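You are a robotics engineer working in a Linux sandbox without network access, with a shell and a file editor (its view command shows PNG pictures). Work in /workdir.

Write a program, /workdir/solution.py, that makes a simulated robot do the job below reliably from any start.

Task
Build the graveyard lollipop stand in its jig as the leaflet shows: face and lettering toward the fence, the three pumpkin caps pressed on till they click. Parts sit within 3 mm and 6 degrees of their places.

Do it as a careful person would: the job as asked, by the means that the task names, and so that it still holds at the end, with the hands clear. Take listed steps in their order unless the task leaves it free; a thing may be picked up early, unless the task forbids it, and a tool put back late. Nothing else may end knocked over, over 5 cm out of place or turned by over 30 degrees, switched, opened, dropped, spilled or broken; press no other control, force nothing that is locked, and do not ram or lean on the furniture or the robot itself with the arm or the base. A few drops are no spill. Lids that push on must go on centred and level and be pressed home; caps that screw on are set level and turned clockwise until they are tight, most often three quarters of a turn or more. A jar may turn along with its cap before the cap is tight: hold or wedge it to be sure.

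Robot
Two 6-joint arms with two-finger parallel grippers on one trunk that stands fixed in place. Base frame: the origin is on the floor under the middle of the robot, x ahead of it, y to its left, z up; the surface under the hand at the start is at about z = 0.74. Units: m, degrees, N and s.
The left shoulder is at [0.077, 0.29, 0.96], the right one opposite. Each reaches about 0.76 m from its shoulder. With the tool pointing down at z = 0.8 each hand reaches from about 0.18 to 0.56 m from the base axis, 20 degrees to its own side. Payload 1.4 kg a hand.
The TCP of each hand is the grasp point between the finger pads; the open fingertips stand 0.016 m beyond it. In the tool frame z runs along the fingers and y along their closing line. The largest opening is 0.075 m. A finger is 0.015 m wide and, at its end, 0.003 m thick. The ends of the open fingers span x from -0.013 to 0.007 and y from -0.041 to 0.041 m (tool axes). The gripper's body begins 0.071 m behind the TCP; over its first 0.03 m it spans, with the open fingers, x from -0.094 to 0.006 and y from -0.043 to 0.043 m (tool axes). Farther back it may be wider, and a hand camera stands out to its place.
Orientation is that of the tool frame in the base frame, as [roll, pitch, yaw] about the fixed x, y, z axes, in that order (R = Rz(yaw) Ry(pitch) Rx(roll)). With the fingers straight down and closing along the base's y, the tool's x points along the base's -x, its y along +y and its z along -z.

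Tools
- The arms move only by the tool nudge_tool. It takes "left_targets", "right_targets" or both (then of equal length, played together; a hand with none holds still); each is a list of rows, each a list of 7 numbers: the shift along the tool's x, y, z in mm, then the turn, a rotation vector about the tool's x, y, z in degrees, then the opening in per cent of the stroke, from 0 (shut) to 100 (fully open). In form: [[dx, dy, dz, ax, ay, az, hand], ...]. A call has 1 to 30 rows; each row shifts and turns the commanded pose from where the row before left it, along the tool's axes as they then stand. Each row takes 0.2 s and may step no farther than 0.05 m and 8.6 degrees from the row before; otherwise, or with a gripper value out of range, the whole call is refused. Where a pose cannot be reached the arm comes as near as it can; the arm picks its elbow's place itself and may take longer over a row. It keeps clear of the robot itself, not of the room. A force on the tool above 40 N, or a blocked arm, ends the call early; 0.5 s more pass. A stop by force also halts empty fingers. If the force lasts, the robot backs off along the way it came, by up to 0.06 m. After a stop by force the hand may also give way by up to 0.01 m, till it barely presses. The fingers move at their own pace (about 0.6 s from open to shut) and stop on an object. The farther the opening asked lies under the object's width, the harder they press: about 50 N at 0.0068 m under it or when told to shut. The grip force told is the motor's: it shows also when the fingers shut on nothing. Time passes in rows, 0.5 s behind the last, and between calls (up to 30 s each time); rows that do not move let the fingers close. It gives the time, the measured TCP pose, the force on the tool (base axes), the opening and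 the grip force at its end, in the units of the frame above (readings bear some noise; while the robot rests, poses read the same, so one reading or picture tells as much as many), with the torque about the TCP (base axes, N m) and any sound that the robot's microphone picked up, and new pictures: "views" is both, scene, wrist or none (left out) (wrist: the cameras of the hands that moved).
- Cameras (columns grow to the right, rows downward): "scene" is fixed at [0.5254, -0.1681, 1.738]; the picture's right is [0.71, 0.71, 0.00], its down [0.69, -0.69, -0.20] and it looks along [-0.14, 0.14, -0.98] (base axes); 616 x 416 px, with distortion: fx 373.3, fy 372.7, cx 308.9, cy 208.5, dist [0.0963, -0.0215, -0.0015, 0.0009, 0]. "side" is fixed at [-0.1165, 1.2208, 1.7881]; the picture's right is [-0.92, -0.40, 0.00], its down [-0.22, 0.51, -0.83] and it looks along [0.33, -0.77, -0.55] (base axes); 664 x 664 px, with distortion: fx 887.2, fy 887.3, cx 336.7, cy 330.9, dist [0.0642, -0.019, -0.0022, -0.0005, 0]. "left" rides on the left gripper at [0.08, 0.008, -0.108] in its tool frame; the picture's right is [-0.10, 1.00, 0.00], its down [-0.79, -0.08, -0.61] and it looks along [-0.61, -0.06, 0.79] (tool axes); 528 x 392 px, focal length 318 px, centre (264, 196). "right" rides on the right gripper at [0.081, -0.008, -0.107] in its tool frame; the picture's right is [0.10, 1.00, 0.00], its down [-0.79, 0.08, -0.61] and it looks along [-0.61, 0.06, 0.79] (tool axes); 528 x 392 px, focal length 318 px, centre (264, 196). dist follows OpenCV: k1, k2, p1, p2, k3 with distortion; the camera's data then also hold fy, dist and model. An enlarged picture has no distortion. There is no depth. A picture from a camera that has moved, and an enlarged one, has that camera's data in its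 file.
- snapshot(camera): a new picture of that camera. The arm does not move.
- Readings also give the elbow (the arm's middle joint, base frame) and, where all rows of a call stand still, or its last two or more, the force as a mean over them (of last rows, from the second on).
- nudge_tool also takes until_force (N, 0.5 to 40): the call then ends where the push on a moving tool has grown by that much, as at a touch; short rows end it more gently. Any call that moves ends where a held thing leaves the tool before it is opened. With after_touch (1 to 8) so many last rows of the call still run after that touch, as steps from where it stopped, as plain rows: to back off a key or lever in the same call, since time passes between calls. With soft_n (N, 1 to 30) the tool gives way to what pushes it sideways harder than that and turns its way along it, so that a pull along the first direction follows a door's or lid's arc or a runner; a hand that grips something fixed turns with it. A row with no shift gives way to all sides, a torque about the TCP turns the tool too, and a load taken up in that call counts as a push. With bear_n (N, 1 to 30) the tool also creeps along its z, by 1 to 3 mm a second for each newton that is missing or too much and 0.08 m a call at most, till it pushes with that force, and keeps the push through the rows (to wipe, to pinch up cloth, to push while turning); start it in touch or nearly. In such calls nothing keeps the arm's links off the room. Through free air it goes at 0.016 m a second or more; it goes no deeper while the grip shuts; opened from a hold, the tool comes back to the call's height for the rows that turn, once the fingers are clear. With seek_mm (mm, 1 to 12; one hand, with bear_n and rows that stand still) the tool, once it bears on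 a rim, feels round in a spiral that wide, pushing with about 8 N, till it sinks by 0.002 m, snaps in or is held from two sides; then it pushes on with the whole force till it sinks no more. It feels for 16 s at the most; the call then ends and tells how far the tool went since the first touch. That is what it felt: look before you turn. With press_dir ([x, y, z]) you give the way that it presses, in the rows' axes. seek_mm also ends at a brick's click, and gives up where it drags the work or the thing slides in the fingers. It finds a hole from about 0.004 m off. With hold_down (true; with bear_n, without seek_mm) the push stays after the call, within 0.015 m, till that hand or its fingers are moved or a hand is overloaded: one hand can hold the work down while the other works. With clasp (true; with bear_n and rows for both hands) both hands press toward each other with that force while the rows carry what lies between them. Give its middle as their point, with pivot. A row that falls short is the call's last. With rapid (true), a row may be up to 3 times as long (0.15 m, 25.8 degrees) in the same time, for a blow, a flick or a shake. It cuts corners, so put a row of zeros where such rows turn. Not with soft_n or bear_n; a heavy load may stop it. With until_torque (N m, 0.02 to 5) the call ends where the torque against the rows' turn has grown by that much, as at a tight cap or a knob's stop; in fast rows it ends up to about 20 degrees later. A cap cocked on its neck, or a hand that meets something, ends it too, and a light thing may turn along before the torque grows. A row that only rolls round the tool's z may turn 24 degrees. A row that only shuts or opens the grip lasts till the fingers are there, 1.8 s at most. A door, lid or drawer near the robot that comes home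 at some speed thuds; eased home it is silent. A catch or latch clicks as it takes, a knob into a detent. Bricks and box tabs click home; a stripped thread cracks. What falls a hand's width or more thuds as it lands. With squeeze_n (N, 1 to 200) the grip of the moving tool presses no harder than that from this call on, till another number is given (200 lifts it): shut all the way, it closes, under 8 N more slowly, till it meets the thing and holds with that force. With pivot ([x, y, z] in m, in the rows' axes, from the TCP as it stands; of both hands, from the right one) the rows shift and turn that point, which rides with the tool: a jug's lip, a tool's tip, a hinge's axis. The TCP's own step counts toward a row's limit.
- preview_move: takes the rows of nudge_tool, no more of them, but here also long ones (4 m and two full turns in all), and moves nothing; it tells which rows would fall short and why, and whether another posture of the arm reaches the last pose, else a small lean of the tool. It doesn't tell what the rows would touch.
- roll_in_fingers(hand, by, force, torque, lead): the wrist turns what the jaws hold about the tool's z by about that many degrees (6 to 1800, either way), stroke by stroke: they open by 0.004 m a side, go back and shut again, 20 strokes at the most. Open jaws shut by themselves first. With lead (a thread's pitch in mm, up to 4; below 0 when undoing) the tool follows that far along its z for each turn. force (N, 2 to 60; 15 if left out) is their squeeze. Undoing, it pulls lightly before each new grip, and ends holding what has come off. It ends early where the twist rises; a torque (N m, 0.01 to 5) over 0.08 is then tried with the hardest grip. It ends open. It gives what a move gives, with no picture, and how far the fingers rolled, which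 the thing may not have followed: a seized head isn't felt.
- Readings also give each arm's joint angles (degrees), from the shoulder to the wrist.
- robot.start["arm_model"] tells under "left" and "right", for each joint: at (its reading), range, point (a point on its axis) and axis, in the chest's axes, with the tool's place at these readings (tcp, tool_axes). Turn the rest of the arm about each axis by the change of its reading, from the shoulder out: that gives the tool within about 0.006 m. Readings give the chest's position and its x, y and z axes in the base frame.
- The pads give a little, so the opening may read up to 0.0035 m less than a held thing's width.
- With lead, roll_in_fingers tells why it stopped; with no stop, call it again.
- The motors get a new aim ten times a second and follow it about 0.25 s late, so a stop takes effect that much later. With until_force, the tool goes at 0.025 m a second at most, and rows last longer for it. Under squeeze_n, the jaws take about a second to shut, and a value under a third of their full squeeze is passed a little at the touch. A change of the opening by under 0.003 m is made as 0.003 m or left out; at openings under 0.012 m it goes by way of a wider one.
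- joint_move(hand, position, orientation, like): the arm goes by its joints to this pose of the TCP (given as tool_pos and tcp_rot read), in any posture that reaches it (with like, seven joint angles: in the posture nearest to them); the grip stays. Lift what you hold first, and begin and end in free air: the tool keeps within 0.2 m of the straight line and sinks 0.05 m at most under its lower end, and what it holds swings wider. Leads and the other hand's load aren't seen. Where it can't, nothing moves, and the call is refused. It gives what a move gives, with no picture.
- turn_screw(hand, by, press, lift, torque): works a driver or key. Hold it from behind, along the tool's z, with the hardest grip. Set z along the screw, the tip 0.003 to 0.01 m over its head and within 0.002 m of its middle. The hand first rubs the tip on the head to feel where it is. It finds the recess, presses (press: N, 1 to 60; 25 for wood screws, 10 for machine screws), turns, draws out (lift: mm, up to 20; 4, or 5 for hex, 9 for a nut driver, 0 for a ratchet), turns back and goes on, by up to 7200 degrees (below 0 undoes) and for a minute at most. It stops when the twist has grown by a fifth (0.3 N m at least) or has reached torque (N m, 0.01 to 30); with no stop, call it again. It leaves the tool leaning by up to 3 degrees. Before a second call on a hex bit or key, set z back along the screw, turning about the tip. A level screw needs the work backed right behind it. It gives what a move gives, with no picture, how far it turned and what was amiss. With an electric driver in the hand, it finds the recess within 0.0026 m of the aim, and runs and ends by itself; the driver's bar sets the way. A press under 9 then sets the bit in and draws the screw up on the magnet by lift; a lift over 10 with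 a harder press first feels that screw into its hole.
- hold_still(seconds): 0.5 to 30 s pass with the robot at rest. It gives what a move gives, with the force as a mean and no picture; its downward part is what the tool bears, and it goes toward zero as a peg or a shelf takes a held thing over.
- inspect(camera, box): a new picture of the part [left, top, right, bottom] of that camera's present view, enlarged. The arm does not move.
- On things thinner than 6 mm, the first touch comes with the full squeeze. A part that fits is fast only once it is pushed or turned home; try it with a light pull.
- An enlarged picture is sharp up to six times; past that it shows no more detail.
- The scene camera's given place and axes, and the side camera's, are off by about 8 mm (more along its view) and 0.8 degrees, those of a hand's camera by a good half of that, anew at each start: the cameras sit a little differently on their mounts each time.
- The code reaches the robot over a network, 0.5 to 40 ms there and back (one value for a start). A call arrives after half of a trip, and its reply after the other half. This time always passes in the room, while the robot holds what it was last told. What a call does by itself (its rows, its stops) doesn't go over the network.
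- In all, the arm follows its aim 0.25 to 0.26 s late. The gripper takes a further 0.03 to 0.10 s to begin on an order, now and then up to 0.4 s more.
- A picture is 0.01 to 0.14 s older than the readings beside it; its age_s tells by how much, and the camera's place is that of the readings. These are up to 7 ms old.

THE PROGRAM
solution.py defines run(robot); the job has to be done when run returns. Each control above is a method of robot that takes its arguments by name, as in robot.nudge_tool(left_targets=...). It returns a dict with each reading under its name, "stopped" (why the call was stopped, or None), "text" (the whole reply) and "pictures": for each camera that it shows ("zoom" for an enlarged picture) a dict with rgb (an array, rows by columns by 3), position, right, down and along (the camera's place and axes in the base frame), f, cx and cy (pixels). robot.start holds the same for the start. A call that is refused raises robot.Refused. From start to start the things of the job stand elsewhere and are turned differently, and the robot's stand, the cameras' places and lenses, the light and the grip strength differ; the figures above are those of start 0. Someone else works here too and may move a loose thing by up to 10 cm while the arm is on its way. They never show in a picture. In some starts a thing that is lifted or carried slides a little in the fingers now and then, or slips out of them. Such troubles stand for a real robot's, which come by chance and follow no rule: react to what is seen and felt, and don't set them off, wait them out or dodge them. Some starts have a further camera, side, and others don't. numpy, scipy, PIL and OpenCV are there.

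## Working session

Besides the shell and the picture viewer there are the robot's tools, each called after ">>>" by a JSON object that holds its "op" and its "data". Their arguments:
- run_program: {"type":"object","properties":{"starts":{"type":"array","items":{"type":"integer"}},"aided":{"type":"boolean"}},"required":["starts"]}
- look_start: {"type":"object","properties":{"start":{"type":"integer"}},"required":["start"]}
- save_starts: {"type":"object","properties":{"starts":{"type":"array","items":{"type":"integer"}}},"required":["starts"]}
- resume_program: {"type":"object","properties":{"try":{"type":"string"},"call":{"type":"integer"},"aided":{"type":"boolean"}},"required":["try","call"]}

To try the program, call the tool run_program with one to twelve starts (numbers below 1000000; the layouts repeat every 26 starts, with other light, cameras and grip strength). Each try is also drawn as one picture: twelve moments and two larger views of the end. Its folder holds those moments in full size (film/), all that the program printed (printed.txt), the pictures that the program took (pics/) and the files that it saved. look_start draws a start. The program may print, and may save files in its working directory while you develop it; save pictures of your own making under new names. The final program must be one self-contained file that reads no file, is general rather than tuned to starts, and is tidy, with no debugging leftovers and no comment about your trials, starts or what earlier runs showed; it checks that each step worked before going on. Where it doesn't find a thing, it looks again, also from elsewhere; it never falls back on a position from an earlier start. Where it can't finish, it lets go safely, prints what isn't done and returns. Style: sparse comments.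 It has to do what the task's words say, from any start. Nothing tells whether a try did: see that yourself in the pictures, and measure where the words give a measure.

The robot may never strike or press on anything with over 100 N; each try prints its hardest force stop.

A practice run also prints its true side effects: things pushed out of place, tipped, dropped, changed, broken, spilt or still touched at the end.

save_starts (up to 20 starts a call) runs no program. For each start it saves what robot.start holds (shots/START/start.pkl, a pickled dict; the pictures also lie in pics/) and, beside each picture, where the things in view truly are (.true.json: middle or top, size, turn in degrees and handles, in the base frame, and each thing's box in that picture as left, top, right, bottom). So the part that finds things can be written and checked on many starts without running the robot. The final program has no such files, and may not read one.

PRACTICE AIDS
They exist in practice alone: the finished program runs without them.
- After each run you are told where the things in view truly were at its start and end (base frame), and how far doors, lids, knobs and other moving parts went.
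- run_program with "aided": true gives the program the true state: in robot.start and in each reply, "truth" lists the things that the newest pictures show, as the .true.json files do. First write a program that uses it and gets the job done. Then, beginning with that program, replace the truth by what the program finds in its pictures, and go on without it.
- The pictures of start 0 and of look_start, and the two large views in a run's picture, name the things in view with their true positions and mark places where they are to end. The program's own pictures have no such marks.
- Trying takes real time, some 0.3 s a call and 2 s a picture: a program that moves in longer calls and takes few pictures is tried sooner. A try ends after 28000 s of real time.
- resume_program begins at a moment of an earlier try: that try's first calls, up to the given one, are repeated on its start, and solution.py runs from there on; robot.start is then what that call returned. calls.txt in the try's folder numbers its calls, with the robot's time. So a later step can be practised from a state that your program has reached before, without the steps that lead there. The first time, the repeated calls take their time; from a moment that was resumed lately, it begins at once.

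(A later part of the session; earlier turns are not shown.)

```bash
cd /workdir && ls && wc -l src/*.py && ls runs | tail -40
```

```text
__pycache__
build.sh
dev
pics
runs
shots
solution.py
src
start0
   245 src/10_geom.py
   158 src/20_shapes.py
   314 src/30_vision.py
   107 src/40_room.py
   452 src/50_rig.py
    69 src/55_calibrate.py
    46 src/60_bench.py
   222 src/65_survey.py
   332 src/70_plan.py
   417 src/80_job.py
   350 src/90_run.py
  2712 total
028_start1
028_start2
028_start3
028_start4
028_start6
028_start7
029_start3
030_start1
030_start2
030_start4
030_start6
030_start7
030_start8
031_start0
031_start2
031_start4
031_start7
032_start11
032_start13
032_start14
032_start27
032_start28
032_start3
032_start30
032_start33
033_start0
034_start10
034_start12
034_start14
034_start15
034_start3
034_start5
034_start6
034_start9
035_start0
035_start12
035_start13
035_start3
035_start5
035_start8
```

```bash
cd /workdir && cat src/65_survey.py
```

```text
# ------------------------------------------------------------------ survey

BENCH = (-0.37, 0.24), (-0.42, 0.37)
UPRIGHT, ON_BACK, ON_FRONT = np.eye(4), ry(90), ry(-90)

# Per kind: its most telling material, how high that sits on it (mm), and the ways in which it comes to rest.
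LOOKS = {
    'pegged': ('bark', 35, [UPRIGHT, ON_BACK]), 'forked': ('bark', 90, [UPRIGHT, ON_BACK]),
    'ghost': ('white', 40, [UPRIGHT, ON_BACK, ON_FRONT]), 'cross': ('stone', 49, [UPRIGHT, ON_BACK]),
    'round': ('stone', 30, [UPRIGHT, ON_BACK]), 'pointed': ('stone', 30, [UPRIGHT, ON_BACK]),
    'post': ('black', 11, [UPRIGHT, ON_BACK]), 'rail': ('black', 4.5, [UPRIGHT, ON_BACK]),
    'cap': ('orange', 9, [UPRIGHT, ON_BACK, ry(145)]), 'leaflet': ('paper', 20, [ry(28.7)]),
    'rack': ('pine', 0, [UPRIGHT]), 'tray': ('pine', 0, [UPRIGHT]),
    **{colour: (colour, 90, [ry(83)]) for colour in STICK_HOLES},
}


def mosaic(robot, wide, X, zoom=3):
    """One sharp picture, pieced together from enlargements, of the part of the scene view that shows the points X."""
    uv = wide.project(X)
    uv = uv[wide.shows(uv, 0)]
    low, high = np.floor(uv.min(0)), np.ceil(uv.max(0))
    size = tuple(int(v) for v in zoom * (high - low))
    f, centre = zoom * wide.f, zoom * (wide.centre - low)

    def paste(picture, canvas):
        k = f / picture['f']
        corner = centre - 0.5 - k * (np.array([picture['cx'], picture['cy']]) - 0.5)
        return cv2.warpAffine(picture['rgb'], np.c_[k * np.eye(2), corner], size, canvas, cv2.INTER_LINEAR,
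                              cv2.BORDER_TRANSPARENT)

    canvas = paste(wide.picture, np.zeros((*size[::-1], 3), np.uint8))
    tile = wide.size / zoom
    rows = np.floor((uv[:, 1] - low[1]) / (tile[1] - 6))
    for row in np.unique(rows):
        u = uv[rows == row, 0]
        for left in np.arange(u.min(), u.max() + 1, tile[0] - 6):
            corner = np.clip((left - 3, low[1] + row * (tile[1] - 6) - 3), 0, wide.size - tile)
            box = [int(v) for v in (*corner, *(corner + tile))]
            canvas = paste(robot.inspect(camera='scene', box=box)['pictures']['zoom'], canvas)
    return View({'rgb': canvas, 'f': f, 'cx': centre[0], 'cy': centre[1]}, wide.eye)


def anchor(kind):
    return np.array([0, 0, LOOKS[kind][1] * MM])


def rested(kind, turn):
    """The pose, so turned, in which a thing stands on the level zero with its anchor over the origin."""
    pose = turn @ frame(None, -anchor(kind))
    return shift(z=-apply(pose, np.vstack(SHAPES[kind].corners))[:, 2].min()) @ pose


def ground_level(X, supports, inset=0.0):
    """Height of the bench, or of the flat-topped things on it, under the points."""
    level = np.full(X.shape[:-1], TABLE_Z)
    for thing in supports:
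        over = (np.abs(apply(inv(thing.pose), X)[..., :2]) < thing.shape.high[:2] - inset).all(-1)
        level[over] = np.maximum(level[over], thing.pose[2, 3])
    return level


def draped(kind, pose, supports):
    """A lying pose, tilted onto whatever it would cut through."""
    a, b = grid(np.arange(-40, 41, 4), np.arange(-40, 41, 4))
    about = frame(None, apply(pose, anchor(kind)))
    poses = about @ rx(a) @ ry(b) @ inv(about) @ pose
    X = apply(poses, SKINS[kind][::2])
    lift = (ground_level(X, supports, 0.002) - X[..., 2]).max(1)
    if pose[2, 2] > 0.7 or lift[len(a) // 2] < 0.003:
        return pose
    k = (lift + 0.1 * MM * np.hypot(a, b)).argmin()
    return shift(z=lift[k]) @ poses[k]


def likely_poses(thing, view, spots, blockers, turns, yaws=None, count=6):
    """The best few resting poses for a thing, by a sweep over the spots (points on what it may lie on)."""
    kind, shape, material = thing.kind, thing.shape, LOOKS[thing.kind][0]
    size = norm(np.vstack(shape.corners) - anchor(kind), axis=1).max()
    origin, found = view.eye.pose[:3, 3], []
    view.colours.clear()
    for turn in turns:
        rest = rested(kind, turn)
        X = spots + apply(rest, anchor(kind))
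        uv = view.project(X)
        ij = np.clip(uv, 0, view.size - 1).astype(int)
        fitting = view.colour(material, 2)[ij[:, 1], ij[:, 0]] * view.shows(uv)
        keep = np.argsort(-fitting)[:6000]
        keep = keep[fitting[keep] > (0.25 if material != 'pine' else -1)]
        keep = keep[~hidden(origin, X[keep], [*blockers, *view.eye.blockers])]
        cells = np.floor(spots[keep, :2] / 0.16) @ (1, 100)
        period = 360 / len(PINCHES[kind][1]) if kind in PINCHES and turn is UPRIGHT else 360
        for cell in np.unique(cells):
            at = spots[keep[cells == cell]]
            middle = at[norm(at - at.mean(0), axis=1).argmin()]
            blur = (3 if size < 0.04 else 6) * max(1, round(view.f * MM / norm(middle - origin)))
            for yaw in np.arange(0, period, max(5, 0.008 / size / DEG)) if yaws is None else yaws:
                outline = Outline(shape, frame(None, middle) @ rz(yaw) @ rest, view, (), 60, 300)
                if len(outline):
                    poses = frame(None, at) @ rz(yaw) @ rest
                    score = outline.score(poses, blur) / len(outline)
                    found += [(score[k], poses[k]) for k in np.argsort(-score)[:4]]
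    best = []
    for _, pose in sorted(found, key=lambda entry: -entry[0])[:400]:
        corners = apply(pose, box_points(shape.low, shape.high))
        if all(norm(corners - other, axis=1).max() > 0.008 + size / 5 for _, other in best):
            best.append((pose, corners))
    return [pose for pose, _ in best[:count]]


def best_fit(thing, poses, views, blockers, mm=(3, 3, 1), degrees=(1.5, 1.5, 3)):
    """The fit, begun at one of the poses, that agrees best with the views; None if there is no fair one."""
    spot, material = anchor(thing.kind), LOOKS[thing.kind][0]

    def fair(fit):
        taken = (shape.distance(apply(inv(pose) @ fit.pose, spot)[None], shape.materials == material)[0] < 1 * MM
                 for shape, pose in blockers)
        return fit.support > 0.5 and fit.points > 20 and not any(taken)

    def merit(fit):
        return fit.merit * (0.85 if thing.kind == 'cap' and not thing.handled and fit.pose[2, 2] < 0.9 else 1)

    fits = [Fit(thing.shape, Guess(pose, mm, degrees, frame(None, apply(pose, spot))), views, blockers) for pose in poses]
    return max(filter(fair, fits), key=merit, default=None)


class Survey:
    """Keeps track of the things on the bench with the scene camera."""

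    AREAS = {'leaflet': ((0.06, 0.28), (-0.22, 0.22)), 'rack': ((-0.28, 0.14), (-0.38, -0.16)),
             'tray': ((-0.28, 0.18), (0.14, 0.36))}

    def __init__(self, rig, parts, camera, balance):
        self.rig, self.parts, self.camera, self.balance = rig, parts, camera, balance
        self.holders = {kind: Thing(kind) for kind in self.AREAS}
        self.blocks = Thing('blocks')
        self.phantoms = []
        for part in parts:
            part.racked = part.kind in RACK_PLACES
        rig.things += [*self.holders.values(), self.blocks, *parts]

    def view(self):
        """The whole bench, with the camera's pose tied to the base."""
        rig = self.rig
        picture = straightened(rig.robot.snapshot(camera='scene')['pictures']['scene'])
        eye = Eye(Guess(self.camera, (3, 3, 8), 0.6), self.balance, rig.hands())
        view = mosaic(rig.robot, View(picture, eye), self.spots(*BENCH, 0.02))
        if sight(eye, rig.base.shape, rig.base.pose, [view], rig.blockers(rig.base)):
            self.camera = eye.pose
        return view

    def supports(self):
        return [thing for thing in self.rig.loose() if thing.kind in ('base', 'rack', 'tray')]

    def spots(self, xs, ys, step, supports=()):
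        """A grid, given in the base's frame, on the bench and the supports."""
        x, y = grid(np.arange(*xs, step), np.arange(*ys, step))
        X = apply(self.rig.base.pose, np.c_[x, y, 0 * x])
        return np.c_[X[:, :2], ground_level(X, supports)]

    def confirm(self, thing, view):
        """Marks a thing as lost if the view shows that it has left its place."""
        if not thing.lost:
            guess = Guess(thing.pose, 1.5, 1.0, frame(None, apply(thing.pose, thing.shape.middle)))
            fit = Fit(thing.shape, guess, [view], self.rig.blockers(thing))
            moved = norm(apply(fit.pose, thing.shape.middle) - guess.about[:3, 3]) > 0.005
            thing.lost = fit.points > 20 and (fit.support < 0.4 or moved)

    def find_holder(self, holder, view):
        racked = [part for part in self.parts if part.racked and holder.kind == 'rack']
        pieces = [(material, apply(pose, corners) / MM)
                  for shape, pose in [(holder.shape, np.eye(4))] + [(part.shape, RACK_PLACES[part.kind]) for part in racked]
                  for material, corners in zip(shape.materials, shape.corners)]
        loaded = Thing(holder.kind, shape=Shape(pieces, floor=-1)) if racked else holder
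        blockers = self.rig.blockers(holder, *racked)
        poses = likely_poses(loaded, view, self.spots(*self.AREAS[holder.kind], 0.006), blockers, LOOKS[holder.kind][2],
                             np.arange(-36, 37, 3), 4)
        fit = best_fit(loaded, poses, [view], blockers, (3, 3, 0.5), (0.3, 0.3, 3))
        if fit:
            holder.put(fit.pose)
            for part in racked:
                part.put(fit.pose @ RACK_PLACES[part.kind])
        elif holder.pose is not None:
            holder.lost = False

    def find(self, part, view):
        """Searches a view for a part."""
        spots, turns = self.spots(*BENCH, 0.003, self.supports()), LOOKS[part.kind][2]
        blocked = part.kind == 'rail' and not part.handled
        if blocked:
            spots[:, 2] = TABLE_Z - self.blocks.shape.low[2]
        blockers = self.rig.blockers(self.blocks)
        poses = likely_poses(part, view, spots, blockers, turns[:1] if part.kind in ('cap', 'rail') else turns)
        poses = [draped(part.kind, pose, self.supports()) for pose in poses
                 if all(kind != part.kind or norm(apply(pose, anchor(kind)) - at) > 0.01 for kind, at in self.phantoms)]
        fit = best_fit(part, poses, [view], blockers)
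        self.trace(part, fit)
        if fit and fit.merit > 0.42:
            part.put(fit.pose)
            part.racked = False
            if blocked:
                self.blocks.put(fit.pose)

    def trace(self, *what):
        pass

    def update(self, view, wanted):
        """Checks the holders and the wanted parts, and searches for those that are not where they were."""
        for thing in [*self.holders.values(), *wanted]:
            self.confirm(thing, view)
        racked = [part for part in wanted if part.racked]
        self.holders['rack'].lost |= bool(racked) and all(part.lost for part in racked)
        for holder in self.holders.values():
            if holder.lost:
                self.find_holder(holder, view)
                for part in racked:
                    self.confirm(part, view)
        for part in sorted(wanted, key=lambda part: -part.shape.radius):
            if part.lost:
                self.find(part, view)
```

```bash
cd /workdir && cat src/90_run.py
```

```text
# --------------------------------------------------------------------- job

class Job(Hands):
    """Works through the leaflet, checking each step and taking it up again where it fails."""

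    def __init__(self, rig, survey, steps):
        super().__init__(rig, survey)
        self.steps = steps
        self.spurned = []

    def holder(self):
        return next((arm for arm in self.rig.arms if arm.held), None)

    def unused(self):
        return [part for part in self.survey.parts if not any(step.done and step.part is part for step in self.steps)]

    def near_place(self, step):
        return bool(step.part) and not step.part.lost and self.offset(step)[0] < 0.008

    def stand_back(self):
        for arm in self.rig.arms:
            if not arm.held:
                self.rig.park(arm)
        return True

    def refresh(self):
        """Clears the view and checks where the loose parts are."""
        self.stand_back()
        fitted = [step.part for step in self.steps if self.near_place(step)]
        self.survey.update(self.survey.view(), [part for part in self.unused() if part not in fitted])

    def seek(self, part):
        """Goes over the bench with the hand cameras for a part that the scene camera does not show."""
        rig, spots = self.rig, self.survey.spots((-0.29, 0.2), (-0.33, 0.35), 0.15)
        low = zone(rig.base.pose, (-330, 250), (-420, 400), (-30, 70))
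        rig.things.append(low)
        for spot in sorted(spots, key=lambda spot: spot[0] if part.pose is None else norm(spot - part.pose[:3, 3])):
            arm = self.nearer_arm(spot)
            with contextlib.suppress(*MISHAPS):
                self.watch(arm, spot + box_points((-0.06, -0.06, 0), (0.06, 0.06, 0.02)), (0.26, 0.34), elevation=65)
                self.survey.find(part, rig.look(arm))
            if not part.lost:
                break
        rig.things.remove(low)
        if part.lost:
            self.survey.phantoms.clear()
            self.presume_in_place(part, np.inf)
            raise Trouble(f'the {part.kind} is nowhere to be seen')

    def presume_in_place(self, part, within):
        """Has the next look for a part that was lost near its place begin there."""
        for step in self.steps:
            if step.part is part and part.handled and self.offset(step)[0] < step.rise + within:
                part.put(self.nearest_goal(step))

    def recover(self):
        """Frees the hands after a mishap; a part that is still held stays in its hand."""
        rig = self.rig
        rig.wait()
        for arm in rig.arms:
            with contextlib.suppress(Trouble):
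                if arm.held:
                    self.check_hold(arm)
            with contextlib.suppress(Trouble):
                if arm.held and arm.held.kind == 'cap' and rig.clicked:
                    next(step for step in self.steps if step.part is arm.held).clicked = True
                    self.let_go(arm, arm.span + RELEASE_PLAY)
                elif not arm.held and not arm.opening:
                    self.let_go(arm, arm.width + RELEASE_PLAY)
                elif arm.stopped:
                    rig.line(arm, shift(z=0.025) @ arm.pose if arm.held else arm.pose @ shift(z=-0.03))
            arm.stopped = False
        rig.clicked = False
        for part in self.survey.parts:
            if part.slipped:
                part.slipped = False
                self.presume_in_place(part, 0.01)

    def attempt(self, tries, task, *arguments):
        """Repeats a task until it reports success; tells whether it did."""
        self.spurned = []
        for _ in range(tries):
            try:
                if task(*arguments):
                    return True
            except MISHAPS as trouble:
                print(trouble)
                if not isinstance(trouble, Trouble): print('Traceback', _tb.format_exc()[-500:])  # dev
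                self.recover()
        return False

    # Bringing parts within easy reach

    def rough_grip(self, part):
        """Any grip that gets the part off the bench, with less room round the fingers if need be."""
        for fit in (PICK_PLAY,), *TIGHT_FITS:
            cost, grip = easiest_grip(self.rig, part, self.rig.loose(part), self.spurned, fit)
            skew = (cost > 2.4 or self.spurned) and fit[0] == PICK_PLAY and stretched_grip(self.rig, part)
            print('      rough', fit, round(cost, 1))  # dev
            if skew or np.isfinite(cost):
                return skew or grip
        raise Trouble(f'no way to take the {part.kind}')

    def shut_in(self, part):
        """Whether the parts that come before this one would leave no good way to take it."""
        base = self.rig.base.pose
        if part.lost or apply(inv(base) @ part.pose, part.shape.middle)[0] < 0:
            return False
        last = max(k for k, step in enumerate(self.steps) if step.kind == part.kind)
        built = [Thing(step.kind, base @ step.at) for step in self.steps[:last] if not step.done]
        return easiest_grip(self.rig, part, self.rig.loose(part) + built)[0] > 2.8

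    def bring_forward(self, step):
        """Moves a part of the step's kind, if one would be shut in, to the front of the bench."""
        arm = self.holder()
        if not arm:
            self.refresh()
            parts = [part for part in self.unused() if part.kind == step.kind]
            for part in parts:
                if part.lost and part.handled:
                    self.seek(part)
            part = next(filter(self.shut_in, parts), None)
            if not part:
                return True
            views = self.examine(part)
            grip = self.rough_grip(part)
            self.spurned.append(grip)
            self.pick(part, grip, views)
            self.spurned, arm = [], grip.arm
        planner = Planner(self.rig, arm.held, step)
        self.present(arm, planner)
        self.set_down(arm, planner)
        return False

    # Building

    def offset(self, step):
        """How far the part's middle is from its place, and by how many degrees it is turned."""
        part, place, turns = step.part, self.rig.base.pose @ step.at, PINCHES[step.kind][1]
        turned = (angle(part.pose[:3, 2], UP) if turns is ROUND
                  else norm(twist(inv(place @ rz(turns)) @ part.pose)[:, 3:], axis=1).min() / DEG)
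        return norm(apply(part.pose, part.shape.middle) - apply(place, part.shape.middle)), turned

    def nearest_goal(self, step):
        goals = step.goal(self.rig.base.pose) @ rz(PINCHES[step.kind][1])
        return goals[norm(twist(inv(goals) @ step.part.pose)[:, 3:], axis=1).argmin()]

    def sits(self, step):
        distance, turned = self.offset(step)
        self.trace('result', distance, step.part.pose, self.rig.base.pose @ step.at, self.rig.arms[0])
        if step.kind == 'cap':
            return distance < ((2.7 if step.reseats < 2 else 4.6) if step.clicked else 1.8 * (step.reseats > 2)) * MM
        if step.reseats > 3:
            return distance < 4.6 * MM and turned < 5.8
        if step.kind in STICK_HOLES:
            return distance < 4.6 * MM and turned < 3.95
        return distance < 2.7 * MM and turned < 5.8

    def check(self, step):
        part = step.part
        return self.fit(part, self.seated(part), self.stereo(step, surround(part, 0.006))) and self.sits(step)

    def choose(self, step):
        """Gives the step the handiest part of its kind."""
        parts = [part for part in self.unused() if part.kind == step.kind]
        found = [part for part in parts if not part.lost]
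        if len(found) > 1:
            found.sort(key=lambda part: Planner(self.rig, part, step).pick()[0])
        step.part = (found or parts)[0]

    def may_relay(self, step):
        return step.kind not in RACK_PLACES and step.relays < 2

    def fetch(self, step, views):
        """Takes the step's part from the bench."""
        part, step.clicked = step.part, False
        planner = Planner(self.rig, part, step)
        cost, grip = planner.pick(spurned=self.spurned)
        rough = not grip or cost > 6.5 and self.may_relay(step)
        grip = self.rough_grip(part) if rough else grip
        self.spurned.append(grip)
        self.pick(part, grip, views)
        self.spurned = []
        if rough:
            self.present(grip.arm, planner)

    def reseat(self, step, views):
        """Grips a part that is nearly in its place and presses it down; if that did not help before, draws it out."""
        rig, part = self.rig, step.part
        draw = step.reseats % 2 == 1 and not step.clicked and self.offset(step)[0] > 4.6 * MM
        step.reseats += 1
        lift = step.rise + 2 * HOVER if draw else 0.0
        if PINCHES[step.kind][1] is ROUND:
            part.put(part.pose @ rz(-heading(inv(rig.base.pose) @ part.pose)))
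        grip = Planner(rig, part, step).pick(lift, self.spurned, passing=False)[1]
        if not grip:
            raise Trouble(f'no way to get at the {part.kind}')
        self.spurned.append(grip)
        self.pick(part, grip, views, lift)
        if not draw:
            goal = self.nearest_goal(step)
            self.attend(grip.arm, step, goal)
            self.lower(grip.arm, step, goal, 1.5 * MM)
            self.release(grip.arm, step)

    def release(self, arm, step):
        if step.kind in STICK_HOLES:
            self.plumb(arm, step)
        self.let_go(arm, arm.span + RELEASE_PLAY, step.kind not in STICK_HOLES)
        self.rig.clicked = False

    def place(self, arm, step):
        """Puts the held part in, passing it between the hands as far as needed; or sets it down for a new grip."""
        for _ in range(8):
            planner = Planner(self.rig, step.part, step)
            cost, turn = planner.direct(arm)
            way = planner.onward(arm.hold(), cost)
            if (way[0] if way else cost) > (5.2 if self.may_relay(step) else 50):
                break
            if way:
                arm = self.hand_over(*way[1:])
            elif self.insert(arm, step, turn):
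                self.release(arm, step)
                return True
        step.relays += 1
        self.set_down(arm, planner)
        return False

    def build(self, step):
        """One go at a step; tells whether its part now sits in place."""
        if not self.holder():
            self.refresh()
            if not step.part:
                self.choose(step)
            if step.part.lost:
                self.seek(step.part)
            views = self.examine(step.part, self.near_place(step))
            if self.sits(step):
                return True
            distance, turned = self.offset(step)
            if distance < step.rise + HOVER and turned < 15:
                self.reseat(step, views)
                if not self.holder():
                    return self.check(step)
            else:
                self.fetch(step, views)
        return self.place(self.holder(), step) and self.check(step)

    def review(self):
        """Looks the finished parts over again and notes which of them no longer sit in place."""
        rig, steps = self.rig, [step for step in self.steps if step.done]
        X = np.vstack([skin_of(step.part)[::3] for step in steps])
        views, rays = {}, []
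        for arm in rig.arms:
            self.watch(arm, X, (0.27, 0.34), rays, [step.part for step in steps], 50)
            rays.append((arm.pose @ arm.lens)[:3, 3] - X.mean(0))
        for arm in rig.arms:
            views[arm] = self.base_views(arm, X)[0]
        for step in steps:
            part = step.part
            close = [rig.enlarge(arm.hand, view, surround(part, 0.008)) or view for arm, view in views.items()]
            step.doubted = not (self.fit(part, self.seated(part), close) and self.sits(step))
        return True

    def confirm(self, step):
        self.examine(step.part, True)
        return self.sits(step)

    def mend(self):
        """Sets right the finished parts that have shifted, unless they carry others by now."""
        self.attempt(3, self.review)
        for step in [step for step in self.steps if step.doubted]:
            step.reseats, step.doubted = min(step.reseats, 2), False
            step.done = self.attempt(1, self.confirm, step)
            if not step.done and not any(later.done and step in later.on for later in self.steps):
                step.done = self.attempt(8, self.build, step)
                self.empty_hands()

    def work(self):
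        for step in {step.kind: step for step in self.steps if step.kind in STRETCHES}.values():
            if any(self.shut_in(part) for part in self.unused() if part.kind == step.kind):
                self.attempt(10, self.bring_forward, step)
                self.empty_hands()
        for step in [step for step in self.steps if not step.done]:
            self.begin(step)
            if step.kind in ('ghost', 'rail'):
                self.mend()
            step.done = all(under.done for under in step.on) and self.attempt(14, self.build, step)
            if not step.done:
                return
        self.mend()

    def begin(self, step):
        pass

    def empty_hands(self):
        """Puts down whatever is still held."""
        for _ in range(3):
            if self.holder():
                self.recover()
            arm = self.holder()
            if arm:
                step = next(step for step in self.steps if step.kind == arm.held.kind)
                with contextlib.suppress(*MISHAPS):
                    self.set_down(arm, Planner(self.rig, arm.held, step))


def prepare(robot, steps):
    """Finds the base, calibrates the arms against it and surveys the bench."""
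    rig = Rig(robot)
    unseen = [zone(np.eye(4), (170, 1000), (-700, 700), (700, 890))]
    rig.things += unseen
    for posture in (PARKED, RAISED, PARKED):
        for arm in rig.arms:
            rig.move(arm, posture)
        picture = straightened(robot.snapshot(camera='scene')['pictures']['scene'])
        found = find_base(picture)
        if found:
            break
    else:
        raise Trouble('the base is not to be seen')
    base, balance = found
    rig.things.remove(unseen[0])
    rig.first_base, rig.base = base, Thing('base', base)
    unseen = [zone(base, (130, 500), (-400, 700), (0, 400)), zone(base, (-500, 500), (-500, -400), (0, 900)),
              zone(base, (-330, 500), (-500, 700), (-30, 45)), zone(base, (-250, 150), (-500, -140), (-30, 130))]
    rig.things += [rig.base, *unseen]
    for arm in rig.arms:
        calibrate(rig, arm)
        rig.park(arm)
    rig.things = [thing for thing in rig.things if thing not in unseen] + surroundings(rig.base.pose)
    camera = rig.base.pose @ inv(base) @ camera_pose(picture)
    job = Job(rig, Survey(rig, [Thing(step.kind) for step in steps], camera, balance), steps)
    job.refresh()
    return job


def run(robot):
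    steps = leaflet_steps()
    try:
        job = prepare(robot, steps)
        try:
            job.work()
        finally:
            job.empty_hands()
            job.attempt(3, job.stand_back)
    except MISHAPS as trouble:
        print(trouble)
    left = [step.kind for step in steps if not step.done]
    print('Not done: ' + ', '.join(left) if left else 'The stand is built.')
```

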